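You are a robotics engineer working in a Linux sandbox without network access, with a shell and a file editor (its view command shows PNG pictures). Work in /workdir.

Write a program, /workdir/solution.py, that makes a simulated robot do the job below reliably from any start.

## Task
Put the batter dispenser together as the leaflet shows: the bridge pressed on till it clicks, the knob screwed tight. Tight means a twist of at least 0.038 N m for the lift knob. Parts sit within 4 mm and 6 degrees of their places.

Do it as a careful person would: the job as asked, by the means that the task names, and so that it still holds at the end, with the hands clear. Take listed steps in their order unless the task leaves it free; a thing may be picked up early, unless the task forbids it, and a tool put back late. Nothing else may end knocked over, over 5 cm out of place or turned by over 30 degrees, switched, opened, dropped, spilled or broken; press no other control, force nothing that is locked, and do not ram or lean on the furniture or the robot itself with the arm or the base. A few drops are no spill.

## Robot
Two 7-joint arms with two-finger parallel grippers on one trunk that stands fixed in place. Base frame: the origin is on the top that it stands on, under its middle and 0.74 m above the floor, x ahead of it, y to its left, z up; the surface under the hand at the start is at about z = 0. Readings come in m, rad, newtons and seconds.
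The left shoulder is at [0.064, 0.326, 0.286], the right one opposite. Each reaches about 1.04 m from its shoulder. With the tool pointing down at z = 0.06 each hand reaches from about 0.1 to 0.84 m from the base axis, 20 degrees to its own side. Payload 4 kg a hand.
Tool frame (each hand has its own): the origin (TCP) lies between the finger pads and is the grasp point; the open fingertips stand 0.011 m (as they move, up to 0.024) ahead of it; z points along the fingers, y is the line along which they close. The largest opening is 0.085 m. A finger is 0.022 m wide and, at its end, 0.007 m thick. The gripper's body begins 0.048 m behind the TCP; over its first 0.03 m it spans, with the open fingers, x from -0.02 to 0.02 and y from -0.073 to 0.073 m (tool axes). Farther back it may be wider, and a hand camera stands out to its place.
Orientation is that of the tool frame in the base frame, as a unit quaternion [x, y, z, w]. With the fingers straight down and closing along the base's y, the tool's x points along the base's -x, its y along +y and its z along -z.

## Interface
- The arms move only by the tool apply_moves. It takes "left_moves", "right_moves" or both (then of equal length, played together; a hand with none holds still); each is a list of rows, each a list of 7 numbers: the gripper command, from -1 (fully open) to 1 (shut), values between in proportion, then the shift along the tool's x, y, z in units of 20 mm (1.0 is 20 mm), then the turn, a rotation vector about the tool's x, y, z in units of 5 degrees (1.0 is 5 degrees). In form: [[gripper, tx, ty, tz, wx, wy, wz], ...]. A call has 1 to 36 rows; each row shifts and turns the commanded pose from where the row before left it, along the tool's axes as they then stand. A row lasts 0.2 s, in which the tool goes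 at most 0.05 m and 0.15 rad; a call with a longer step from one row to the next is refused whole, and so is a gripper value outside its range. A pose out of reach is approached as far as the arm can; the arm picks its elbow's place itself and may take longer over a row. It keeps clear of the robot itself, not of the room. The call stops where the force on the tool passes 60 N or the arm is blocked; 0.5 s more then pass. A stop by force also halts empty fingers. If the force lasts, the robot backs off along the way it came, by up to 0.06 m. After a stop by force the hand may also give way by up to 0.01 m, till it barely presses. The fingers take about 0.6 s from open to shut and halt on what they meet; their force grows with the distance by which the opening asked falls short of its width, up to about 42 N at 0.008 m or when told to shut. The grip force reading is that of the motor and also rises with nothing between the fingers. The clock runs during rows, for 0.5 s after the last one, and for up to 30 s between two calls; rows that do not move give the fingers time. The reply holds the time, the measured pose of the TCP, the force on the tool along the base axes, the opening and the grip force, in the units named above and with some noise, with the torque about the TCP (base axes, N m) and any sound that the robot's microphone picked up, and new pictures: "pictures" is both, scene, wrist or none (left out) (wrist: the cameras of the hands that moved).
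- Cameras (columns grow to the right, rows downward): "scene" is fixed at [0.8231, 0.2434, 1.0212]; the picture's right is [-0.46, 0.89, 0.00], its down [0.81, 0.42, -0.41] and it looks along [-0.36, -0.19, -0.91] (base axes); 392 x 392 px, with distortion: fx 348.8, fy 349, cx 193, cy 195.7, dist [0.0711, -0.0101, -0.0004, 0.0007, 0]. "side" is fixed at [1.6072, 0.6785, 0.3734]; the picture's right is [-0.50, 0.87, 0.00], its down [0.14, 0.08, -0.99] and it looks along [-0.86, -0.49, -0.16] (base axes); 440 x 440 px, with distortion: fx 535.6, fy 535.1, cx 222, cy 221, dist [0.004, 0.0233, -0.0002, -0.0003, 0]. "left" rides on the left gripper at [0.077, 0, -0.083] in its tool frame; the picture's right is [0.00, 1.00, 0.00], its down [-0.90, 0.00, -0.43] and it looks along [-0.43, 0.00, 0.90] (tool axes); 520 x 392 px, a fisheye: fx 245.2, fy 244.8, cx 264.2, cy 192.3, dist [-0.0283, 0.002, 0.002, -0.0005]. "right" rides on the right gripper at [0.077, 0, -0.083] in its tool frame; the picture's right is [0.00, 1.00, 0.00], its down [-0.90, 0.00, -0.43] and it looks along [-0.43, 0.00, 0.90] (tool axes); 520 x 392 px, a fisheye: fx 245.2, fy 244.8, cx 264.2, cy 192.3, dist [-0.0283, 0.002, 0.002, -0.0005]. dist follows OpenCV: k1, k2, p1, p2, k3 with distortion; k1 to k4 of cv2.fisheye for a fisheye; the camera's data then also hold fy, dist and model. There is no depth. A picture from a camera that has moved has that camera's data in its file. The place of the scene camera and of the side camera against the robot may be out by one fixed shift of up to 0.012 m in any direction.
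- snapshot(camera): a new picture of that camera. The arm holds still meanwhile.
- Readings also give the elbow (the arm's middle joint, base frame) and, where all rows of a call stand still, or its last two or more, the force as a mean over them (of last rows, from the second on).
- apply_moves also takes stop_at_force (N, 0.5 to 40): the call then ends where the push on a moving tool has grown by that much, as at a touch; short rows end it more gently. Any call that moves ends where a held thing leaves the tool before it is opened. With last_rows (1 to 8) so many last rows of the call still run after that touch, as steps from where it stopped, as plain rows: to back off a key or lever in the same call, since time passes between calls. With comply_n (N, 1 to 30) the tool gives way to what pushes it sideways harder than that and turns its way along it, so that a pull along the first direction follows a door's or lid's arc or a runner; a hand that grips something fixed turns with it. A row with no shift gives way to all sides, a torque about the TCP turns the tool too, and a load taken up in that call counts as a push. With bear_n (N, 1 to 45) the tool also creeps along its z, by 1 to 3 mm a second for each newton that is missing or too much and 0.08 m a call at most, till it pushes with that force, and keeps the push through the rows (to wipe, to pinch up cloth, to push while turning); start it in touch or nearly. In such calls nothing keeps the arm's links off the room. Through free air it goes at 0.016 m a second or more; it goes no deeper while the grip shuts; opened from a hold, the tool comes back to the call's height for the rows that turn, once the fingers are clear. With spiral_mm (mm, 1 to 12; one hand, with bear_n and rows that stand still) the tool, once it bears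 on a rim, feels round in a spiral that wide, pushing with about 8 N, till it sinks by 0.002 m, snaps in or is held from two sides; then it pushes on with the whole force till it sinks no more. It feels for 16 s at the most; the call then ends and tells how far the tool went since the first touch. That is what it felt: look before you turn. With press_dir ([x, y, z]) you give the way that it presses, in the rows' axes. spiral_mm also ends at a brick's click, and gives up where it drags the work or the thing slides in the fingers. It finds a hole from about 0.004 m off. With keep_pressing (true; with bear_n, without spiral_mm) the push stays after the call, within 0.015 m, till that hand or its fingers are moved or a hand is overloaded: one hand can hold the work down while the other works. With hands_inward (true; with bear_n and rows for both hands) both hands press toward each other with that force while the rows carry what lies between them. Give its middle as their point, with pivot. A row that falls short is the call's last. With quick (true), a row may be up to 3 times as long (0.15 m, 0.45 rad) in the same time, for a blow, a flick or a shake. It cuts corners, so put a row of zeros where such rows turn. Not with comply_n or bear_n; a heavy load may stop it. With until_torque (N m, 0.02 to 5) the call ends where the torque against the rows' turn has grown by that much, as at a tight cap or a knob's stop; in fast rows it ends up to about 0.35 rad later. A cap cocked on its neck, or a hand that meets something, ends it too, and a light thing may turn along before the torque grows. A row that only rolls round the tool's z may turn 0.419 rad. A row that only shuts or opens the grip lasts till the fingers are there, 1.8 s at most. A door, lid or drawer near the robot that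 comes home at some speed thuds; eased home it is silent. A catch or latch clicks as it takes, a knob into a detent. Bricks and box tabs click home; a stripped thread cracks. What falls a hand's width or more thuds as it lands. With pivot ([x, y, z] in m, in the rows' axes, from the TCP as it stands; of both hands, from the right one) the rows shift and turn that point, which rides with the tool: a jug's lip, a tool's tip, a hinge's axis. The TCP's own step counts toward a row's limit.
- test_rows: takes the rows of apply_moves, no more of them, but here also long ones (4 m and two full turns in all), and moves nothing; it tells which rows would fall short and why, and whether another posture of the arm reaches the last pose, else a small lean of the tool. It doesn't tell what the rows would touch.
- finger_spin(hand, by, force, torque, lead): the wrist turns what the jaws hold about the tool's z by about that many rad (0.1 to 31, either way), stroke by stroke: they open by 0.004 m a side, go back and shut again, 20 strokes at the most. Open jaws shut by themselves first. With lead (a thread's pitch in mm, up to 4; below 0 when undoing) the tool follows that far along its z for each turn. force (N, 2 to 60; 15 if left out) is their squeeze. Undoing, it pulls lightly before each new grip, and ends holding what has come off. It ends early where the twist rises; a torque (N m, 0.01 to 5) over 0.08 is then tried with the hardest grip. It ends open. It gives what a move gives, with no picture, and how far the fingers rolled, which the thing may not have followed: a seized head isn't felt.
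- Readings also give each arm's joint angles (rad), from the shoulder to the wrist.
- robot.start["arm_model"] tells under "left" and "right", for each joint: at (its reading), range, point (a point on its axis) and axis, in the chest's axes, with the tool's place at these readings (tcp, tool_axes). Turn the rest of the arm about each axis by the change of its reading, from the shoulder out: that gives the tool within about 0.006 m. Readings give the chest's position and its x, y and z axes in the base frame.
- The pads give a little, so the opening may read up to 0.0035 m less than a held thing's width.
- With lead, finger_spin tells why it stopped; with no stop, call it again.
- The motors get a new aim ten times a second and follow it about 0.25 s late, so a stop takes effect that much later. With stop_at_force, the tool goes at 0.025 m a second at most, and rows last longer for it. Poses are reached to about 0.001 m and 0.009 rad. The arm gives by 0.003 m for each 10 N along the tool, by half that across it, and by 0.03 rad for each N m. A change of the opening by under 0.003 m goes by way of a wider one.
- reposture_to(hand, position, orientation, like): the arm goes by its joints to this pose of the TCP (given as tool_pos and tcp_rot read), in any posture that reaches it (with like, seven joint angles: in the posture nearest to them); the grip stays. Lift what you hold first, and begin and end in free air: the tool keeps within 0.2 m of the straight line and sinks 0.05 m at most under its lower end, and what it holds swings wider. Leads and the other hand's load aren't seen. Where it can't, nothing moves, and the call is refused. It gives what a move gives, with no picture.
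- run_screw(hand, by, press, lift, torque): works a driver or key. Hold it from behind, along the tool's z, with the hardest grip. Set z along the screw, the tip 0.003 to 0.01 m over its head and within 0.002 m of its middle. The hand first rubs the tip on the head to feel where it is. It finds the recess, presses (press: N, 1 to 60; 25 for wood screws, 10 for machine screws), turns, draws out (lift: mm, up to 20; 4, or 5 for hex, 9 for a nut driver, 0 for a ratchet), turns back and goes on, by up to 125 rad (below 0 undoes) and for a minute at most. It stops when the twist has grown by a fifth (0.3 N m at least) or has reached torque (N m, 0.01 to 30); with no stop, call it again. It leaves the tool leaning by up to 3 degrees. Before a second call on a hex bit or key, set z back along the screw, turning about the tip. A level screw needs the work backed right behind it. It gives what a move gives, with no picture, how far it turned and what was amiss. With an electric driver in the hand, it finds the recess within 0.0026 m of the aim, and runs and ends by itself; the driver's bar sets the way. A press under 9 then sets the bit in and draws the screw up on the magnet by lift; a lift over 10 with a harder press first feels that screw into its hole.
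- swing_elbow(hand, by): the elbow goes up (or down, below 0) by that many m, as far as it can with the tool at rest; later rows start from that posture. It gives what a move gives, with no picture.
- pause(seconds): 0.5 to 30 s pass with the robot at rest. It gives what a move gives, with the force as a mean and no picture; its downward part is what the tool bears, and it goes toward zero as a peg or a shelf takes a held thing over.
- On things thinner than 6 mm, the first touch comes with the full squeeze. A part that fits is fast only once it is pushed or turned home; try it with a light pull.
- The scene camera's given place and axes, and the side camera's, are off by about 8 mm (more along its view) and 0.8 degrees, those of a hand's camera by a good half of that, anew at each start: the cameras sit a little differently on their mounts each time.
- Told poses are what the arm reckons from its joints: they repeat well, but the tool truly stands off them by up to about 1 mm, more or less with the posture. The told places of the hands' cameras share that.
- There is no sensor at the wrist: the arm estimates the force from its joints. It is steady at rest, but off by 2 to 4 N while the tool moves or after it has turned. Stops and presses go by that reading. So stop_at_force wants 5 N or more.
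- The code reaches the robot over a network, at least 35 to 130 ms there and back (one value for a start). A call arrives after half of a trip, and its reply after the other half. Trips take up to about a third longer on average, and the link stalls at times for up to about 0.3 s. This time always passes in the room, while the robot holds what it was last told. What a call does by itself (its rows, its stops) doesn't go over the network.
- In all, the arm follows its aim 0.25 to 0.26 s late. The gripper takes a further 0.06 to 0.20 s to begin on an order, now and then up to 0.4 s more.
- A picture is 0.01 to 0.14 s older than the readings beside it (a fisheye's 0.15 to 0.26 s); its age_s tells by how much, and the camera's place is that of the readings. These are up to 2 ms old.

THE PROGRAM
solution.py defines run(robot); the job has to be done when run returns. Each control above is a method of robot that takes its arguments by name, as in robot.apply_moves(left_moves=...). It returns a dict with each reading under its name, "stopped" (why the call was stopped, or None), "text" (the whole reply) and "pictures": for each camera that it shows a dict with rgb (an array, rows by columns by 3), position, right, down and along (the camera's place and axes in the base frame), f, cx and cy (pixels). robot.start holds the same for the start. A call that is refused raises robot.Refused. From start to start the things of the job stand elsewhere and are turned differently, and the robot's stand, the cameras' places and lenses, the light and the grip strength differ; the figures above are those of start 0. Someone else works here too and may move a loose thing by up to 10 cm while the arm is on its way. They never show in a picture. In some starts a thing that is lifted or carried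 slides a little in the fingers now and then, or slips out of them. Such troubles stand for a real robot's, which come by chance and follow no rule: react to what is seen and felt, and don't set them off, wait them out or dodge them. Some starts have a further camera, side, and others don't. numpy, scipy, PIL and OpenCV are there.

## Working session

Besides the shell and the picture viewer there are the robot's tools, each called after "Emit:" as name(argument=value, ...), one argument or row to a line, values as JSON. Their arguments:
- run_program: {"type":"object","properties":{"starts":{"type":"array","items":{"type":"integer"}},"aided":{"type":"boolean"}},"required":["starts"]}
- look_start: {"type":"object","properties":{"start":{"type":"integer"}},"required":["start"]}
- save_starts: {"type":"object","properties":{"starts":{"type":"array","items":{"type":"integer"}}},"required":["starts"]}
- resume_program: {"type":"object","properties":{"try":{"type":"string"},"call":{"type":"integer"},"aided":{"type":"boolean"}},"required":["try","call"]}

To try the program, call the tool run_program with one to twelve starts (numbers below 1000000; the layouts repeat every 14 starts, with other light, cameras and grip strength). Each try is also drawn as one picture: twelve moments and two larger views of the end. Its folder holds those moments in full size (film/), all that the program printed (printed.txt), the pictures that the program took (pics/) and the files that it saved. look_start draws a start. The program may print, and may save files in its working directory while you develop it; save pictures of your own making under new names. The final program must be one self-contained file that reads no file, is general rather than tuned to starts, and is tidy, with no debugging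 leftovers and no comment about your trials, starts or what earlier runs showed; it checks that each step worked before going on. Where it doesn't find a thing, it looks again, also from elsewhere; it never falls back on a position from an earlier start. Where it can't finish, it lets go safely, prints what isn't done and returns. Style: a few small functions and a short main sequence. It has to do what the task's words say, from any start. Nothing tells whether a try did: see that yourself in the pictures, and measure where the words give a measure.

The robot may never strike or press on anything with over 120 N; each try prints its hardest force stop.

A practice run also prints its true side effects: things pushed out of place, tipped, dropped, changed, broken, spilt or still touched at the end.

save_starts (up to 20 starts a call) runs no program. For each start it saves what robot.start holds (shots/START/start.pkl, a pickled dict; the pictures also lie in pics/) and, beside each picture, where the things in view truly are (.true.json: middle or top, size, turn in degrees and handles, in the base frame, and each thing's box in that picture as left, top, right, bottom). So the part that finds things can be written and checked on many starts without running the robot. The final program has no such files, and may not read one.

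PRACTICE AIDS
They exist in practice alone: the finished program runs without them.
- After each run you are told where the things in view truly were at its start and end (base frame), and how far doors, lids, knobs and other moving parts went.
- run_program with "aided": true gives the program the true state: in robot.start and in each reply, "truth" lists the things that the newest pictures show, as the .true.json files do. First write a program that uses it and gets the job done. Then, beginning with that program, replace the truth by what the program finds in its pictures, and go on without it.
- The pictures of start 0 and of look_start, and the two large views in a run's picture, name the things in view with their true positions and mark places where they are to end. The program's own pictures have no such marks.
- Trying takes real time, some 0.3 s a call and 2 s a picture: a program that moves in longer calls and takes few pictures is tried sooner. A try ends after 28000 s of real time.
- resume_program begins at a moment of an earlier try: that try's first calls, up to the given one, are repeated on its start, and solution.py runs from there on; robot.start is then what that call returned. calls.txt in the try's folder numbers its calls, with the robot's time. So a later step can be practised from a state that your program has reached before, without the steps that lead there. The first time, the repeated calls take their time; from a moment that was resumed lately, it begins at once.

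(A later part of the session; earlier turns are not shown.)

Emit:
run_program(
  starts=[56,58,59,61,62,67,68,69,72,74],
  aided=true,
)

```text
start 56: the program ran to its end; ended at 1196 s after 526 calls; force stops 0; side effects: none; picture: runs/034_start56/film.png
truly, at the start (base frame, m): dispenser stand middle [0.475, 0.078, 0.089], turned -98.0 degrees; drip cup middle [0.422, -0.071, 0.015], turned -139.0 degrees; hoop bracket middle [0.682, 0.134, 0.017], turned -9.0 degrees; batter hopper middle [0.869, -0.015, 0.069], turned -171.0 degrees; valve rod middle [0.223, -0.084, 0.096], turned -175.0 degrees; valve spring middle [0.181, -0.088, 0.045], turned -175.0 degrees; guide bridge middle [0.292, 0.152, 0.014], turned -169.0 degrees; lift knob middle [0.139, -0.091, 0.04], turned -175.0 degrees; leaflet middle [0.609, -0.313, 0.133], turned -179.0 degrees; parts block middle [0.181, -0.088, 0.023], turned -175.0 degrees
truly, at the end (base frame, m): dispenser stand middle [0.475, 0.078, 0.089], turned -98.0 degrees; drip cup middle [0.459, 0.08, 0.027], turned -98.0 degrees; hoop bracket middle [0.478, 0.077, 0.156], turned -98.0 degrees; batter hopper middle [0.461, 0.079, 0.113], turned -93.0 degrees; valve rod middle [0.46, 0.079, 0.145], turned -131.0 degrees; valve spring middle [0.459, 0.079, 0.153], turned -116.0 degrees; guide bridge middle [0.46, 0.079, 0.177], turned 82.0 degrees; lift knob middle [0.459, 0.079, 0.239], turned -111.0 degrees
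Trying again: the cup slipped out.
Trying again: the cup slipped out.
Trying again: the hopper slipped out.

start 58: the program ran to its end; ended at 1151 s after 438 calls; force stops 0; side effects: none; picture: runs/034_start58/film.png
truly, at the start (base frame, m): dispenser stand middle [0.213, 0.133, 0.089], turned -159.0 degrees; drip cup middle [0.396, 0.11, 0.015], turned -114.0 degrees; hoop bracket middle [0.44, -0.066, 0.017], turned -65.0 degrees; batter hopper middle [0.829, -0.073, 0.069], turned -153.0 degrees; valve rod middle [0.174, -0.097, 0.096], turned -170.0 degrees; valve spring middle [0.133, -0.105, 0.045], turned -170.0 degrees; guide bridge middle [0.551, 0.132, 0.014], turned 51.0 degrees; lift knob middle [0.091, -0.112, 0.04], turned -170.0 degrees; leaflet middle [0.597, -0.281, 0.133], turned -177.0 degrees; parts block middle [0.133, -0.105, 0.023], turned -170.0 degrees
truly, at the end (base frame, m): dispenser stand middle [0.213, 0.133, 0.089], turned -159.0 degrees; drip cup middle [0.208, 0.148, 0.027], turned -93.0 degrees; hoop bracket middle [0.214, 0.131, 0.156], turned -159.0 degrees; batter hopper middle [0.208, 0.146, 0.113], turned -64.0 degrees; valve rod middle [0.207, 0.146, 0.145], turned -137.0 degrees; valve spring middle [0.207, 0.146, 0.153], turned -153.0 degrees; guide bridge middle [0.207, 0.147, 0.177], turned 18.0 degrees; lift knob middle [0.207, 0.148, 0.239], turned -138.0 degrees

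start 59: the program ran to its end; ended at 1040 s after 416 calls; force stops 0; side effects: none; picture: runs/034_start59/film.png
truly, at the start (base frame, m): dispenser stand middle [0.548, -0.087, 0.089], turned -80.0 degrees; drip cup middle [0.1, 0.101, 0.015], turned -130.0 degrees; hoop bracket middle [0.498, 0.203, 0.017], turned -161.0 degrees; batter hopper middle [0.836, 0.065, 0.069], turned -163.0 degrees; valve rod middle [0.324, -0.094, 0.096], turned -166.0 degrees; valve spring middle [0.283, -0.105, 0.045], turned -166.0 degrees; guide bridge middle [0.375, 0.014, 0.014], turned -114.0 degrees; lift knob middle [0.242, -0.115, 0.04], turned -166.0 degrees; leaflet middle [0.433, -0.321, 0.133], turned 179.0 degrees; parts block middle [0.283, -0.105, 0.023], turned -166.0 degrees; draining pot middle [0.836, 0.065, 0.052], turned -163.0 degrees
truly, at the end (base frame, m): dispenser stand middle [0.548, -0.087, 0.089], turned -80.0 degrees; drip cup middle [0.533, -0.09, 0.027], turned 104.0 degrees; hoop bracket middle [0.55, -0.087, 0.156], turned -80.0 degrees; batter hopper middle [0.533, -0.09, 0.113], turned 177.0 degrees; valve rod middle [0.533, -0.09, 0.145], turned 167.0 degrees; valve spring middle [0.532, -0.091, 0.153], turned 179.0 degrees; guide bridge middle [0.532, -0.09, 0.177], turned -79.0 degrees; lift knob middle [0.531, -0.091, 0.239], turned 170.0 degrees

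start 61: the program ran to its end; ended at 1095 s after 427 calls; force stops 0; side effects: none; picture: runs/034_start61/film.png
truly, at the start (base frame, m): dispenser stand middle [0.225, 0.053, 0.089], turned -124.0 degrees; drip cup middle [0.172, -0.103, 0.015], turned 148.0 degrees; hoop bracket middle [0.271, 0.292, 0.017], turned -75.0 degrees; batter hopper middle [0.379, 0.492, 0.069], turned -63.0 degrees; valve rod middle [0.338, -0.162, 0.096], turned -90.0 degrees; valve spring middle [0.338, -0.204, 0.045], turned -90.0 degrees; guide bridge middle [0.476, -0.263, 0.014], turned -8.0 degrees; lift knob middle [0.337, -0.246, 0.04], turned -90.0 degrees; leaflet middle [0.521, 0.053, 0.133], turned -90.0 degrees; parts block middle [0.338, -0.204, 0.023], turned -90.0 degrees; draining pot middle [0.379, 0.492, 0.052], turned -63.0 degrees
truly, at the end (base frame, m): dispenser stand middle [0.225, 0.053, 0.089], turned -124.0 degrees; drip cup middle [0.213, 0.062, 0.027], turned 55.0 degrees; hoop bracket middle [0.227, 0.051, 0.156], turned -123.0 degrees; batter hopper middle [0.213, 0.06, 0.113], turned -154.0 degrees; valve rod middle [0.212, 0.06, 0.145], turned -106.0 degrees; valve spring middle [0.212, 0.061, 0.153], turned -116.0 degrees; guide bridge middle [0.212, 0.061, 0.177], turned 56.0 degrees; lift knob middle [0.21, 0.061, 0.239], turned -92.0 degrees

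start 62: the program ran to its end; ended at 1041 s after 418 calls; force stops 0; side effects: none; picture: runs/034_start62/film.png
truly, at the start (base frame, m): dispenser stand middle [0.231, 0.011, 0.089], turned 78.0 degrees; drip cup middle [0.391, -0.237, 0.015], turned 91.0 degrees; hoop bracket middle [0.285, 0.221, 0.017], turned 54.0 degrees; batter hopper middle [0.264, 0.411, 0.069], turned -104.0 degrees; valve rod middle [0.289, -0.224, 0.096], turned -103.0 degrees; valve spring middle [0.28, -0.265, 0.045], turned -103.0 degrees; guide bridge middle [0.255, -0.127, 0.014], turned -150.0 degrees; lift knob middle [0.27, -0.306, 0.04], turned -103.0 degrees; leaflet middle [0.501, 0.026, 0.133], turned -90.0 degrees; parts block middle [0.28, -0.265, 0.023], turned -103.0 degrees; draining pot middle [0.264, 0.411, 0.052], turned -104.0 degrees
truly, at the end (base frame, m): dispenser stand middle [0.231, 0.011, 0.089], turned 78.0 degrees; drip cup middle [0.246, 0.008, 0.027], turned 104.0 degrees; hoop bracket middle [0.229, 0.012, 0.156], turned 78.0 degrees; batter hopper middle [0.247, 0.008, 0.113], turned 170.0 degrees; valve rod middle [0.248, 0.008, 0.145], turned -108.0 degrees; valve spring middle [0.248, 0.009, 0.153], turned -107.0 degrees; guide bridge middle [0.248, 0.008, 0.177], turned -103.0 degrees; lift knob middle [0.249, 0.008, 0.239], turned -92.0 degrees

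start 67: the program ran to its end; ended at 1261 s after 555 calls; force stops 0; side effects: none; picture: runs/034_start67/film.png
truly, at the start (base frame, m): dispenser stand middle [0.504, 0.098, 0.089], turned -3.0 degrees; drip cup middle [0.372, 0.182, 0.015], turned -67.0 degrees; hoop bracket middle [0.728, 0.054, 0.017], turned 90.0 degrees; batter hopper middle [0.906, -0.095, 0.069], turned -153.0 degrees; valve rod middle [0.298, -0.146, 0.096], turned 172.0 degrees; valve spring middle [0.256, -0.14, 0.045], turned 172.0 degrees; guide bridge middle [0.33, -0.018, 0.014], turned 56.0 degrees; lift knob middle [0.215, -0.135, 0.04], turned 172.0 degrees; leaflet middle [0.442, -0.315, 0.133], turned -176.0 degrees; parts block middle [0.257, -0.14, 0.023], turned 172.0 degrees
truly, at the end (base frame, m): dispenser stand middle [0.504, 0.098, 0.089], turned -3.0 degrees; drip cup middle [0.503, 0.082, 0.027], turned -160.0 degrees; hoop bracket middle [0.504, 0.101, 0.156], turned -3.0 degrees; batter hopper middle [0.502, 0.085, 0.113], turned -95.0 degrees; valve rod middle [0.501, 0.085, 0.145], turned -162.0 degrees; valve spring middle [0.502, 0.084, 0.153], turned -155.0 degrees; guide bridge middle [0.502, 0.084, 0.177], turned -3.0 degrees; lift knob middle [0.501, 0.083, 0.239], turned -143.0 degrees
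Trying again: the hoop does not go in.
Trying again: the hoop does not go in.
Trying again: the bridge slipped out.

start 68: the program ran to its end; ended at 1079 s after 434 calls; force stops 0; side effects: none; picture: runs/034_start68/film.png
truly, at the start (base frame, m): dispenser stand middle [0.22, 0.225, 0.089], turned -93.0 degrees; drip cup middle [0.495, -0.122, 0.015], turned -38.0 degrees; hoop bracket middle [0.69, 0.136, 0.017], turned -147.0 degrees; batter hopper middle [0.733, -0.126, 0.06], turned 7.0 degrees; valve rod middle [0.314, -0.055, 0.096], turned 152.0 degrees; valve spring middle [0.277, -0.035, 0.045], turned 152.0 degrees; guide bridge middle [0.445, 0.051, 0.014], turned -155.0 degrees; lift knob middle [0.24, -0.016, 0.04], turned 152.0 degrees; parts block middle [0.277, -0.035, 0.023], turned 152.0 degrees; leaflet middle [0.51, -0.305, 0.133], turned -179.0 degrees
truly, at the end (base frame, m): dispenser stand middle [0.22, 0.225, 0.089], turned -93.0 degrees; drip cup middle [0.205, 0.226, 0.027], turned 27.0 degrees; hoop bracket middle [0.222, 0.225, 0.156], turned -93.0 degrees; batter hopper middle [0.206, 0.226, 0.113], turned 66.0 degrees; valve rod middle [0.205, 0.226, 0.145], turned 166.0 degrees; valve spring middle [0.206, 0.227, 0.153], turned 164.0 degrees; guide bridge middle [0.205, 0.226, 0.177], turned -92.0 degrees; lift knob middle [0.204, 0.226, 0.239], turned 153.0 degrees

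start 69: the program ran to its end; ended at 1554 s after 852 calls; force stops 0; side effects: bd tub tipped; bd tub was pushed out of place; bd tub was dropped, not set down; picture: runs/034_start69/film.png
truly, at the start (base frame, m): dispenser stand middle [0.474, 0.011, 0.089], turned 136.0 degrees; drip cup middle [0.297, 0.132, 0.015], turned -70.0 degrees; hoop bracket middle [0.693, 0.056, 0.017], turned 100.0 degrees; batter hopper middle [0.74, -0.109, 0.06], turned -27.0 degrees; valve rod middle [0.308, -0.03, 0.096], turned -173.0 degrees; valve spring middle [0.266, -0.035, 0.045], turned -173.0 degrees; guide bridge middle [0.552, -0.142, 0.014], turned -5.0 degrees; lift knob middle [0.225, -0.04, 0.04], turned -173.0 degrees; leaflet middle [0.514, -0.319, 0.133], turned 177.0 degrees; parts block middle [0.266, -0.035, 0.023], turned -173.0 degrees
truly, at the end (base frame, m): dispenser stand middle [0.474, 0.011, 0.089], turned 136.0 degrees; drip cup middle [0.484, 0.021, 0.027], turned -127.0 degrees; hoop bracket middle [0.472, 0.009, 0.156], turned 136.0 degrees; batter hopper middle [0.458, 0.028, 0.173], turned 37.0 degrees; valve rod middle [0.308, -0.03, 0.096], turned -173.0 degrees; valve spring middle [0.266, -0.035, 0.045], turned -173.0 degrees; guide bridge middle [0.552, -0.142, 0.014], turned -5.0 degrees; lift knob middle [0.225, -0.04, 0.04], turned -173.0 degrees
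Trying again: the fingers missed the hoop.
Trying again: the hoop does not go in.
Trying again: the hopper slipped out.
Trying again: the hopper does not go in.
Trying again: the hopper does not go in.
Trying again: the hopper does not go in.
Trying again: the hopper does not go in.
Trying again: the hopper does not go in.
Trying again: the hopper slipped out.
Trying again: the hopper is not where it was.
Trying again: the left arm found no way.
Trying again: the hopper was not found.
Not done: too many tries failed. Not mounted: hopper, rod, spring, bridge, knob.

start 72: the program ran to its end; ended at 1110 s after 434 calls; force stops 0; side effects: none; picture: runs/034_start72/film.png
truly, at the start (base frame, m): dispenser stand middle [0.213, 0.133, 0.089], turned -159.0 degrees; drip cup middle [0.396, 0.11, 0.015], turned -114.0 degrees; hoop bracket middle [0.44, -0.066, 0.017], turned -65.0 degrees; batter hopper middle [0.829, -0.074, 0.069], turned -153.0 degrees; valve rod middle [0.174, -0.097, 0.096], turned -170.0 degrees; valve spring middle [0.133, -0.105, 0.045], turned -170.0 degrees; guide bridge middle [0.551, 0.132, 0.014], turned 51.0 degrees; lift knob middle [0.091, -0.112, 0.04], turned -170.0 degrees; leaflet middle [0.597, -0.281, 0.133], turned -177.0 degrees; parts block middle [0.133, -0.105, 0.023], turned -170.0 degrees
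truly, at the end (base frame, m): dispenser stand middle [0.213, 0.133, 0.089], turned -159.0 degrees; drip cup middle [0.208, 0.147, 0.027], turned -93.0 degrees; hoop bracket middle [0.214, 0.131, 0.156], turned -159.0 degrees; batter hopper middle [0.207, 0.147, 0.113], turned -70.0 degrees; valve rod middle [0.206, 0.148, 0.145], turned -165.0 degrees; valve spring middle [0.206, 0.148, 0.153], turned 170.0 degrees; guide bridge middle [0.206, 0.148, 0.177], turned 21.0 degrees; lift knob middle [0.206, 0.15, 0.239], turned -161.0 degrees

start 74: the program ran to its end; ended at 1039 s after 416 calls; force stops 0; side effects: none; picture: runs/034_start74/film.png
truly, at the start (base frame, m): dispenser stand middle [0.289, 0.02, 0.089], turned -66.0 degrees; drip cup middle [0.141, -0.178, 0.015], turned -8.0 degrees; hoop bracket middle [0.343, 0.283, 0.017], turned 95.0 degrees; batter hopper middle [0.317, 0.512, 0.069], turned -68.0 degrees; valve rod middle [0.356, -0.239, 0.096], turned -60.0 degrees; valve spring middle [0.377, -0.276, 0.045], turned -60.0 degrees; guide bridge middle [0.431, -0.08, 0.014], turned -94.0 degrees; lift knob middle [0.398, -0.312, 0.04], turned -60.0 degrees; leaflet middle [0.61, 0.187, 0.133], turned -94.0 degrees; parts block middle [0.377, -0.276, 0.023], turned -60.0 degrees; draining pot middle [0.317, 0.512, 0.052], turned -68.0 degrees
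truly, at the end (base frame, m): dispenser stand middle [0.289, 0.02, 0.089], turned -66.0 degrees; drip cup middle [0.275, 0.014, 0.027], turned -44.0 degrees; hoop bracket middle [0.291, 0.022, 0.156], turned -66.0 degrees; batter hopper middle [0.275, 0.014, 0.113], turned -164.0 degrees; valve rod middle [0.274, 0.014, 0.145], turned -43.0 degrees; valve spring middle [0.274, 0.014, 0.153], turned -34.0 degrees; guide bridge middle [0.274, 0.014, 0.177], turned -67.0 degrees; lift knob middle [0.273, 0.013, 0.239], turned 6.0 degrees
```

```bash
cd /workdir/dev; ./dv 034_start69 210 | sed -n 1,200p | grep -v -e '^stock' -e '^calib'
```

```text
== cup from call 54
plan cup right cost 1.7 tilt 0
locate cup #61 v16 0.83 err(0.3 -0.1 0.0) tilt 0.0/0
locate cup #64 v17 0.81 err(0.3 0.3 0.0) tilt 0.0/0
gripped cup #69 218s r [0.2979 0.1327 0.0322] F [-0.7  0.3 -0.3] M 0.010 w 0.049 26.7 true [0.298, 0.132, 0.015] [0.0, 0.03] -70.0 0
low way cup #71 221s r [0.298  0.1322 0.0924] F [ 0.9  1.4 -1.1] M -0.060 w 0.049 27.2 true [0.298, 0.131, 0.075] [0.06, 0.09] -70.0 0 off [-144.1  -31.   -14.6]
in hand cup #80 v19 0.89 err(0.8 -0.0 0.8) tilt 0.6/0 d [ 0.8  0.6 -0.2] [-0.  -0.6 -0. ]
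locate stand #80 v19 0.96 err(0.1 -0.0 0.0 0.6d) tilt 0.0/0
   #82 246s apply_moves locate stand TOUCH 24
down cup #82 246s r [0.4841 0.0219 0.0446] F [-0.4  0.   1.5] M 0.010 w 0.049 26.9 true [0.484, 0.021, 0.027] [0.012, 0.043] -127.0 1 off [ 0.6 -0.4  0.8]
seat cup #93 v21 0.76 err(1.1 0.8 -0.7) tilt 0.4/0
== hoop from call 93
plan hoop right cost 0.2 tilt 0
locate hoop #99 v22 0.90 err(-0.0 1.6 0.0 0.6d) tilt 0.0/0
locate hoop #102 v23 0.77 err(0.5 0.9 0.0 0.3d) tilt 0.0/0
gripped hoop #106 284s r [0.6325 0.0452 0.0353] F [ 0.2  1.5 -0.3] M 0.000 w 0.0 19.8 true [0.709, 0.113, 0.017] [0.0, 0.034] 102.0 0
PRINT Trying again: the fingers missed the hoop.
   truth {'name': 'hoop bracket', 'centre': [0.709, 0.113, 0.017], 'size': [0.118, 0.153, 0.034], 'yaw': 102.0, 'tilt': 0, 'foot_top_z': [0.0, 0.034]}
last hoop #123 v27 0.00 err(-15.0 -57.0 0.2 -1.8d) tilt 0.5/0
far hoop #123 v27 0.96 err(-1.0 1.5 0.0 1.1d) tilt 0.0/0
near hoop #123 v27 0.97 err(-0.8 1.5 -1.3 0.8d) tilt 0.3/0
plan hoop left cost 5.7 tilt 0
plan hoop left cost 4.2 tilt 0
locate hoop #130 v28 0.89 err(0.1 -0.0 0.0 0.6d) tilt 0.0/0
locate hoop #133 v29 0.84 err(0.2 -0.2 0.0 0.3d) tilt 0.0/0
gripped hoop #138 339s l [0.6487 0.0994 0.0355] F [ 0.7 -0.3  0.8] M -0.110 w 0.0281 26.9 true [0.709, 0.113, 0.017] [0.0, 0.034] 103.0 0
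low way hoop #140 341s l [0.648  0.0987 0.0952] F [ 0.2  1.6 -1.3] M -0.030 w 0.0281 26.6 true [0.708, 0.112, 0.077] [0.059, 0.094] 103.0 0 off [  97.8   99.  -149.8]
in hand hoop #149 v31 0.80 err(1.1 -1.2 -1.3 -0.6d) tilt 1.6/0 d [0.4 0.8 0.3] [-0.  -1.3 -0. ]
locate stand #149 v31 0.90 err(0.1 -1.1 0.0 0.3d) tilt 0.0/0
   #152 370s apply_moves locate stand TOUCH 10
stuck hoop #152 370s l [ 0.4284 -0.0375  0.2121] F [-0.4  1.   0. ] M -0.030 w 0.0281 26.9 true [0.471, 0.008, 0.195] [0.176, 0.215] 136.0 2 off [ 0.1 -0.4 36.8]
   #155 374s apply_moves stuck hoop TOUCH 7
stuck hoop #155 374s l [ 0.4284 -0.0376  0.212 ] F [1.2 0.9 1.2] M -0.030 w 0.0281 26.5 true [0.471, 0.008, 0.195] [0.176, 0.215] 136.0 2 off [ 0.1 -0.5 36.7]
   #158 378s apply_moves stuck hoop TOUCH 7
stuck hoop #158 378s l [ 0.4291 -0.0365  0.2116] F [-0.9  0.8  0.7] M -0.080 w 0.0281 26.8 true [0.472, 0.009, 0.195] [0.176, 0.214] 136.0 2 off [-0.2 -0.5 36.3]
   #161 381s apply_moves stuck hoop TOUCH 6
stuck hoop #161 381s l [ 0.427  -0.0392  0.2132] F [-2.3  0.1  1.9] M -0.030 w 0.0281 27.3 true [0.47, 0.006, 0.197] [0.177, 0.216] 136.0 2 off [-0.3 -1.  37.9]
   #164 385s apply_moves stuck hoop TOUCH 8
stuck hoop #164 385s l [ 0.4292 -0.037   0.2117] F [-0.1  0.2  0.7] M 0.080 w 0.0281 27.0 true [0.472, 0.008, 0.195] [0.176, 0.213] 136.0 1 off [-0.2  1.1 36.4]
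   #167 389s apply_moves stuck hoop TOUCH 7
stuck hoop #167 389s l [ 0.4278 -0.0366  0.2118] F [ 1.2 -1.1  2.1] M 0.060 w 0.0281 27.4 true [0.471, 0.009, 0.195] [0.176, 0.214] 136.0 1 off [ 0.6 -0.5 36.5]
   #170 392s apply_moves stuck hoop TOUCH 6
stuck hoop #170 392s l [ 0.4306 -0.0362  0.213 ] F [0.4 0.5 3.4] M 0.040 w 0.0281 27.1 true [0.474, 0.009, 0.196] [0.177, 0.215] 136.0 1 off [ 0.2 -1.3 37.7]
   #173 396s apply_moves stuck hoop TOUCH 7
stuck hoop #173 396s l [ 0.426  -0.0399  0.2134] F [-0.5 -0.2  1.9] M 0.170 w 0.0281 27.0 true [0.469, 0.005, 0.196] [0.177, 0.215] 137.0 1 off [-0.2 -0.6 38.1]
   #176 399s apply_moves stuck hoop TOUCH 7
stuck hoop #176 399s l [ 0.4317 -0.0338  0.2137] F [0.6 1.4 1.2] M 0.020 w 0.0281 27.5 true [0.475, 0.011, 0.197] [0.178, 0.216] 137.0 1 off [ 0.3  0.  38.4]
   #179 403s apply_moves stuck hoop TOUCH 7
stuck hoop #179 403s l [ 0.4251 -0.0404  0.2132] F [-0.9  0.1  1.6] M -0.030 w 0.0281 26.6 true [0.468, 0.005, 0.196] [0.177, 0.215] 136.0 1 off [-0.1 -0.1 37.9]
PRINT Trying again: the hoop does not go in.
   truth {'name': 'hoop bracket', 'centre': [0.469, 0.004, 0.201], 'size': [0.118, 0.153, 0.034], 'yaw': 136.0, 'tilt': 1, 'foot_top_z': [0.182, 0.22]}
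   #185 439s apply_moves stuck hoop TOUCH 35
put hoop #185 439s l [0.3678 0.1592 0.0357] F [-0.5  1.   0.3] M -0.070 w 0.0281 26.9 true [0.314, 0.128, 0.018] [0.0, 0.037] -60.0 1 off [-2.4 -0.5  0.4]
   truth {'name': 'hoop bracket', 'centre': [0.314, 0.128, 0.017], 'size': [0.118, 0.153, 0.034], 'yaw': -60.0, 'tilt': 0, 'foot_top_z': [0.0, 0.034]}
plan hoop left cost 4.6 tilt 0
plan hoop right cost 4.9 tilt 0
locate hoop #195 v32 0.84 err(-0.3 0.1 0.0 0.3d) tilt 0.0/0
locate hoop #198 v33 0.67 err(-0.6 0.5 0.0 0.1d) tilt 0.0/0
gripped hoop #203 484s r [0.3678 0.1607 0.035 ] F [ 0.9 -0.3  2.4] M -0.120 w 0.0281 27.0 true [0.313, 0.128, 0.017] [0.0, 0.034] -60.0 0
low way hoop #205 486s r [0.3674 0.1605 0.0957] F [ 1.2 -0.3 -1.2] M -0.190 w 0.0281 27.2 true [0.313, 0.128, 0.078] [0.061, 0.095] -60.0 0 off [ -42.3  130.4 -149.3]
in hand hoop #214 v35 0.81 err(0.0 0.1 -2.1 -0.3d) tilt 1.7/0 d [2.4 1.1 0.1] [ 0.1 -1.4 -0.2]
locate stand #214 v35 0.91 err(-0.3 0.4 0.0 0.7d) tilt 0.0/0
   #217 520s apply_moves locate stand TOUCH 32
down hoop #217 520s r [ 0.4272 -0.0366  0.1756] F [ 2.5 -0.1 -2.9] M 0.070 w 0.0281 27.0 true [0.472, 0.009, 0.158] [0.141, 0.176] 136.0 1 off [0.6 0.6 0.6]
seat hoop #228 v37 0.83 err(-0.2 -0.1 -0.5 0.7d) tilt 0.9/1
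== hopper from call 228
plan hopper right cost 1.5 tilt 15
locate hopper #234 v38 0.87 err(1.2 0.1 -1.1) tilt 0.0/0
locate hopper #237 v39 0.81 err(1.3 0.2 -0.7) tilt 0.0/0
gripped hopper #241 554s r [ 0.7257 -0.0615  0.1274] F [-1.4  0.9 -1.1] M -0.160 w 0.0046 24.9 true [0.742, -0.109, 0.06] [-0.001, 0.122] -25.0 1
low way hopper #243 559s r [ 0.7156 -0.064   0.2761] F [ 0.1 -0.2 -2.2] M -0.150 w 0.0034 22.7 true [0.712, -0.083, 0.177] [0.087, 0.267] -31.0 27 off [128.  -25.6 -61.9]
in hand hopper #252 v41 0.17 ERR[ 32. -15.  31.] lean 0/27 d [-0.9  0.4 -0. ] [-0.   0.1  0.1]
locate stand #252 v41 0.90 err(0.6 0.8 0.0 0.9d) tilt 0.0/0
refine hoop #252 v41 0.89 err(0.6 0.4 -0.8 0.9d) tilt 0.9/1
   #254 582s apply_moves refine hoop TOUCH 9
stuck hopper #254 582s r [0.4472 0.0551 0.3044] F [0.5 0.  1.5] M 0.140 w 0.003 22.5 true [0.452, 0.035, 0.205] [0.116, 0.294] -3.0 27 off [  0.8   0.3 123.2]
   #257 585s apply_moves stuck hopper TOUCH 3
PRINT Trying again: the hopper slipped out.
   truth {'name': 'batter hopper', 'centre': [0.449, 0.036, 0.201], 'size': [0.114, 0.114, 0.12], 'yaw': -4.0, 'tilt': 30, 'foot_top_z': [0.111, 0.292]}
   truth {'name': 'batter hopper', 'centre': [0.458, 0.039, 0.174], 'size': [0.114, 0.114, 0.12], 'yaw': 64.0, 'tilt': 93, 'foot_top_z': [0.097, 0.251]}
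last hopper #273 v45 0.00 ERR[ 28. -17.  65.] lean 0/93
far hopper #273 v45 0.40 ERR[ 200. -272. -114.] lean 0/93
near hopper #273 v45 0.46 ERR[ 209. -262. -125.] lean 10/93
last hopper #313 v57 0.00 ERR[ 406.  -64. -122.] lean 0/93
far hopper #313 v57 0.53 ERR[ 402.  -73. -112.] lean 0/93
near hopper #313 v57 0.67 ERR[ 415.  -73. -115.] lean 17/93
plan hopper left cost 9.8 tilt 30
plan hopper left cost 8.8 tilt 30
locate hopper #320 v58 0.67 ERR[ 407.  -55. -113.] lean 0/93
plan hopper left cost 12.8 tilt 45
locate hopper #328 v59 0.65 ERR[ 403.  -65. -113.] lean 0/93
locate hopper #331 v60 0.64 ERR[ 405.  -67. -116.] lean 0/93
gripped hopper #336 748s l [ 0.8423 -0.0735  0.1247] F [-0.9 -0.3  1. ] M 0.000 w 0.003 22.4 true [0.458, 0.039, 0.174] [0.097, 0.251] 64.0 93
low way hopper #338 752s l [ 0.8151 -0.0666  0.263 ] F [ 0.2  0.5 -1.1] M -0.100 w 0.003 22.5 true [0.458, 0.039, 0.174] [0.097, 0.251] 64.0 93 off [204.5 -87.5 -73.7]
in hand hopper #347 v62 0.50 ERR[79. -5. 95.] lean 1/123 d [ 5.7 -0.1 -6.5] [ 0.1 -1.2  0.1]
locate stand #347 v62 0.60 err(0.2 0.6 0.0 0.4d) tilt 0.0/0
refine hoop #347 v62 0.59 err(-0.9 1.4 1.2 1.3d) tilt 1.0/2
   #349 783s apply_moves refine hoop TOUCH 3
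stuck hopper #349 783s l [0.4422 0.0505 0.3389] F [-2.1  1.1  2.2] M 0.030 w 0.0042 22.9 true [0.459, 0.037, 0.182] [0.095, 0.269] 90.0 105 off [ -2.1  -2.2 167.9]
   #352 786s apply_moves stuck hopper TOUCH 3
stuck hopper #352 786s l [0.444  0.0531 0.339 ] F [-0.8  1.1  2.6] M 0.010 w 0.0034 23.1 true [0.459, 0.037, 0.182] [0.095, 0.269] 91.0 105 off [ -0.3   0.4 168. ]
   #355 789s apply_moves stuck hopper TOUCH 3
stuck hopper #355 789s l [0.4433 0.0518 0.3394] F [-1.9  1.2  2.3] M 0.050 w 0.0034 22.3 true [0.458, 0.037, 0.182] [0.094, 0.27] 92.0 105 off [ -0.3   0.4 168.4]
   #358 792s apply_moves stuck hopper TOUCH 3
stuck hopper #358 792s l [0.4434 0.0542 0.3391] F [-0.3  0.9  2.9] M 0.080 w 0.0034 22.4 true [0.458, 0.037, 0.182] [0.094, 0.27] 93.0 106 off [ -1.6   0.2 168.1]
   #361 795s apply_moves stuck hopper TOUCH 3
stuck hopper #361 795s l [0.4423 0.053  0.339 ] F [-0.7  0.9  2.9] M 0.010 w 0.0034 22.6 true [0.458, 0.037, 0.182] [0.094, 0.271] 94.0 106 off [ -0.7  -0.4 168.1]
   #364 798s apply_moves stuck hopper TOUCH 3
stuck hopper #364 798s l [0.4442 0.052  0.34  ] F [-0.3 -1.2  2.3] M -0.070 w 0.0034 22.7 true [0.458, 0.036, 0.183] [0.094, 0.272] 95.0 107 off [ -1.4   0.  169. ]
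   #367 800s apply_moves stuck hopper TOUCH 3
stuck hopper #367 800s l [0.4428 0.0501 0.3403] F [-1.5 -0.2  1.4] M -0.020 w 0.0034 21.8 true [0.458, 0.036, 0.183] [0.094, 0.272] 96.0 107 off [ -0.1   0.1 169.3]
   #370 803s apply_moves stuck hopper TOUCH 3
stuck hopper #370 803s l [0.4453 0.0547 0.3413] F [1.2 1.4 3.7] M -0.040 w 0.003 22.2 true [0.458, 0.036, 0.183] [0.094, 0.273] 97.0 108 off [ -0.4  -0.6 170.3]
   #373 806s apply_moves stuck hopper TOUCH 3
stuck hopper #373 806s l [0.4412 0.0486 0.3404] F [-2.6  1.1  2. ] M 0.300 w 0.003 22.0 true [0.458, 0.036, 0.183] [0.094, 0.273] 98.0 108 off [ -1.   -0.1 169.4]
   #376 809s apply_moves stuck hopper TOUCH 3
stuck hopper #376 809s l [0.4462 0.0565 0.3414] F [-0.4  2.6  4.1] M 0.200 w 0.003 22.4 true [0.458, 0.037, 0.183] [0.094, 0.272] 100.0 109 off [ -0.2  -0.2 170.4]
PRINT Trying again: the hopper does not go in.
   truth {'name': 'batter hopper', 'centre': [0.456, 0.037, 0.182], 'size': [0.114, 0.114, 0.12], 'yaw': 98.0, 'tilt': 107, 'foot_top_z': [0.094, 0.271]}
   #382 836s apply_moves stuck hopper TOUCH 30
put hopper #382 836s l [0.2625 0.1517 0.1265] F [-0.7 -0.7  1.4] M 0.210 w 0.0027 22.2 true [0.454, 0.034, 0.175] [0.096, 0.253] 77.0 94 off [ 2.  -0.2  8.5]
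   truth {'name': 'batter hopper', 'centre': [0.454, 0.034, 0.175], 'size': [0.114, 0.114, 0.12], 'yaw': 77.0, 'tilt': 94, 'foot_top_z': [0.096, 0.253]}
plan hopper left cost 1.4 tilt 0
plan hopper right cost 1.9 tilt 0
locate hopper #392 v63 0.60 ERR[-147.   84. -114.] lean 0/94
locate hopper #395 v64 0.60 ERR[-146.   84. -118.] lean 0/94
gripped hopper #400 872s r [0.3556 0.1053 0.1229] F [ 0.3  0.1 -0.5] M 0.060 w 0.0042 23.1 true [0.454, 0.034, 0.175] [0.096, 0.253] 77.0 94
low way hopper #402 876s r [0.3552 0.1041 0.2731] F [ 0.9 -0.1 -1.9] M -0.050 w 0.0042 23.6 true [0.454, 0.034, 0.175] [0.096, 0.253] 77.0 94 off [-77.7   4.6 -62.9]
in hand hopper #411 v66 0.39 ERR[ 22. -69.  86.] lean 5/128 d [10.7 -0.1 -4.9] [0.3 5.  0.2]
locate stand #411 v66 0.61 err(1.1 0.0 0.0 0.7d) tilt 0.0/0
refine hoop #411 v66 0.47 err(1.0 -0.3 0.5 0.6d) tilt 1.0/1
   #413 896s apply_moves refine hoop TOUCH 3
stuck hopper #413 896s r [0.5068 0.0676 0.3343] F [0.2 0.8 2.1] M -0.010 w 0.0046 23.9 true [0.46, 0.031, 0.19] [0.095, 0.284] 123.0 123 off [  0.2  -0.  159.3]
   #416 899s apply_moves stuck hopper TOUCH 3
stuck hopper #416 899s r [0.5068 0.0677 0.3385] F [0.2 0.9 1.2] M -0.010 w 0.0042 23.6 true [0.461, 0.031, 0.19] [0.095, 0.284] 123.0 123 off [  0.2   0.1 163.5]
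   #419 903s apply_moves stuck hopper TOUCH 3
stuck hopper #419 903s r [0.505  0.0686 0.3414] F [ 0.   0.  -0.8] M 0.150 w 0.0042 23.4 true [0.461, 0.031, 0.19] [0.095, 0.285] 124.0 124 off [ -0.1   0.6 166.4]
   #422 906s apply_moves stuck hopper TOUCH 4
stuck hopper #422 906s r [0.5084 0.0675 0.3401] F [ 0.1 -0.2 -1.6] M -0.140 w 0.0042 22.7 true [0.462, 0.031, 0.19] [0.095, 0.285] 124.0 124 off [  0.3   0.2 165.1]
   #425 909s apply_moves stuck hopper TOUCH 4
stuck hopper #425 909s r [0.5079 0.0695 0.3392] F [-0.2 -0.1  0.9] M 0.010 w 0.0042 23.1 true [0.462, 0.031, 0.19] [0.095, 0.285] 124.0 124 off [  0.9   0.4 164.2]
   #428 912s apply_moves stuck hopper TOUCH 4
stuck hopper #428 912s r [0.5056 0.0672 0.3395] F [-0.8 -1.1  0.4] M 0.040 w 0.0042 23.1 true [0.462, 0.031, 0.19] [0.095, 0.285] 124.0 124 off [ -0.7   1.  164.6]
   #431 915s apply_moves stuck hopper TOUCH 3
stuck hopper #431 915s r [0.5034 0.0687 0.341 ] F [-1.   0.9  0.1] M -0.040 w 0.0034 22.6 true [0.462, 0.031, 0.19] [0.095, 0.285] 124.0 124 off [ -0.3   0.4 166. ]
   #434 918s apply_moves stuck hopper TOUCH 4
stuck hopper #434 918s r [0.5093 0.0669 0.3401] F [0.4 1.1 0.8] M -0.060 w 0.0034 23.5 true [0.462, 0.031, 0.19] [0.095, 0.285] 124.0 124 off [ -0.2  -0.  165.1]
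   #437 921s apply_moves stuck hopper TOUCH 3
stuck hopper #437 921s r [0.5026 0.0691 0.3407] F [-0.5 -1.   1. ] M 0.140 w 0.0034 23.8 true [0.462, 0.031, 0.19] [0.095, 0.285] 124.0 124 off [  0.4   0.4 165.7]
   #440 924s apply_moves stuck hopper TOUCH 4
stuck hopper #440 924s r [0.5111 0.0672 0.3409] F [-0.2 -0.9  1.3] M -0.070 w 0.0034 23.0 true [0.462, 0.031, 0.19] [0.095, 0.285] 124.0 125 off [  0.1   0.6 165.9]
PRINT Trying again: the hopper does not go in.
   truth {'name': 'batter hopper', 'centre': [0.462, 0.031, 0.19], 'size': [0.114, 0.114, 0.12], 'yaw': 124.0, 'tilt': 125, 'foot_top_z': [0.095, 0.285]}
low way hopper #441 924s r [0.5109 0.0665 0.3447] F [ 0.1  0.4 -1.5] M 0.140 w 0.0034 23.0 true [0.462, 0.031, 0.19] [0.095, 0.285] 124.0 125 off [  1.3 -26.    6.4]
in hand hopper #450 v68 0.49 ERR[ 59. -64.  82.] lean 1/127 d [-4.7  1.7  2.1] [ 0.1  1.  -0. ]
locate stand #450 v68 0.56 err(1.1 -0.6 0.0 0.6d) tilt 0.0/0
refine hoop #450 v68 0.50 err(1.0 -0.8 1.0 0.5d) tilt 1.1/1
   #452 938s apply_moves refine hoop TOUCH 3
stuck hopper #452 938s r [0.4883 0.0693 0.3349] F [-0.5  1.7  1.6] M -0.090 w 0.0046 23.5 true [0.459, 0.032, 0.189] [0.095, 0.283] 121.0 120 off [ -0.4   0.  158.4]
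   #455 941s apply_moves stuck hopper TOUCH 3
stuck hopper #455 941s r [0.4887 0.0697 0.3384] F [1.1 0.3 0.7] M 0.050 w 0.0042 23.0 true [0.461, 0.031, 0.189] [0.095, 0.284] 123.0 123 off [  0.    0.4 161.9]
   #458 944s apply_moves stuck hopper TOUCH 3
stuck hopper #458 944s r [0.4879 0.0697 0.3407] F [-0.3 -1.  -0.1] M 0.190 w 0.0034 23.1 true [0.461, 0.031, 0.19] [0.095, 0.284] 123.0 123 off [  0.7   0.5 164.2]
   #461 947s apply_moves stuck hopper TOUCH 4
stuck hopper #461 947s r [0.4903 0.0695 0.3402] F [ 0.9 -0.5 -0.8] M -0.190 w 0.0034 22.8 true [0.461, 0.031, 0.19] [0.095, 0.284] 123.0 123 off [  0.1   0.2 163.7]
   #464 950s apply_moves stuck hopper TOUCH 4
stuck hopper #464 950s r [0.4892 0.0712 0.3403] F [ 0.  -0.1 -0.1] M 0.080 w 0.0034 22.8 true [0.461, 0.031, 0.19] [0.095, 0.284] 123.0 123 off [  0.6   0.4 163.8]
   #467 953s apply_moves stuck hopper TOUCH 4
stuck hopper #467 953s r [0.4888 0.0683 0.34  ] F [ 0.6 -1.8  0.2] M 0.070 w 0.0034 22.5 true [0.462, 0.031, 0.19] [0.095, 0.285] 123.0 124 off [  0.1   0.5 163.5]
   #470 956s apply_moves stuck hopper TOUCH 4
stuck hopper #470 956s r [0.4858 0.0695 0.3402] F [ 0.4  0.2 -0.1] M -0.020 w 0.0034 23.1 true [0.462, 0.031, 0.19] [0.095, 0.285] 123.0 124 off [  0.1   0.3 163.7]
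   #473 959s apply_moves stuck hopper TOUCH 4
stuck hopper #473 959s r [0.492  0.0706 0.3397] F [0.9 0.  0.9] M -0.010 w 0.0034 23.0 true [0.462, 0.031, 0.19] [0.095, 0.285] 123.0 124 off [  0.3   1.2 163.2]
   #476 962s apply_moves stuck hopper TOUCH 4
stuck hopper #476 962s r [0.4846 0.0695 0.3404] F [-1.3 -0.4 -0.3] M -0.080 w 0.0034 22.6 true [0.462, 0.031, 0.19] [0.095, 0.285] 123.0 124 off [  0.4   0.4 163.9]
   #479 965s apply_moves stuck hopper TOUCH 4
stuck hopper #479 965s r [0.4931 0.0694 0.3396] F [ 0.1  0.3 -1. ] M -0.080 w 0.0034 22.8 true [0.462, 0.031, 0.19] [0.095, 0.285] 123.0 124 off [ -0.1  -0.  163.1]
PRINT Trying again: the hopper does not go in.
   truth {'name': 'batter hopper', 'centre': [0.462, 0.031, 0.19], 'size': [0.114, 0.114, 0.12], 'yaw': 123.0, 'tilt': 124, 'foot_top_z': [0.095, 0.285]}
low way hopper #480 966s r [0.4933 0.0687 0.3451] F [ 1.3  0.4 -2.5] M 0.090 w 0.0034 22.6 true [0.462, 0.031, 0.19] [0.095, 0.285] 123.0 124 off [  31.4 -125.8   85.8]
   #485 989s apply_moves low way hopper TOUCH 35
put hopper #485 989s r [0.3446 0.141  0.1267] F [1.  0.  0.5] M -0.050 w 0.003 22.8 true [0.454, 0.034, 0.175] [0.098, 0.251] 88.0 96 off [0.3 1.  3.2]
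   truth {'name': 'batter hopper', 'centre': [0.454, 0.034, 0.175], 'size': [0.114, 0.114, 0.12], 'yaw': 88.0, 'tilt': 96, 'foot_top_z': [0.098, 0.251]}
plan hopper right cost 1.0 tilt 0
plan hopper right cost 1.5 tilt 0
locate hopper #494 v69 0.61 ERR[-147.   80. -114.] lean 0/96
locate hopper #497 v70 0.62 ERR[-146.   80. -118.] lean 0/96
gripped hopper #502 1021s r [0.2827 0.1575 0.1243] F [ 0.2  0.  -0.7] M 0.030 w 0.0053 24.7 true [0.454, 0.034, 0.175] [0.098, 0.251] 88.0 96
low way hopper #504 1025s r [0.2823 0.157  0.2741] F [ 0.1  0.4 -2.1] M -0.050 w 0.0049 23.9 true [0.454, 0.034, 0.175] [0.098, 0.251] 88.0 96 off [-95.   82.2 -61.9]
   #507 1039s apply_moves low way hopper TOUCH 5
   #510 1046s apply_moves low way hopper TOUCH 4
in hand hopper #515 v72 0.32 ERR[-29.  11.  87.] lean 0/99 d [ 4.2 -0.   8.3] [ 0.   0.1 -0.3]
locate stand #515 v72 0.58 err(0.0 0.1 0.0 1.2d) tilt 0.0/0
```

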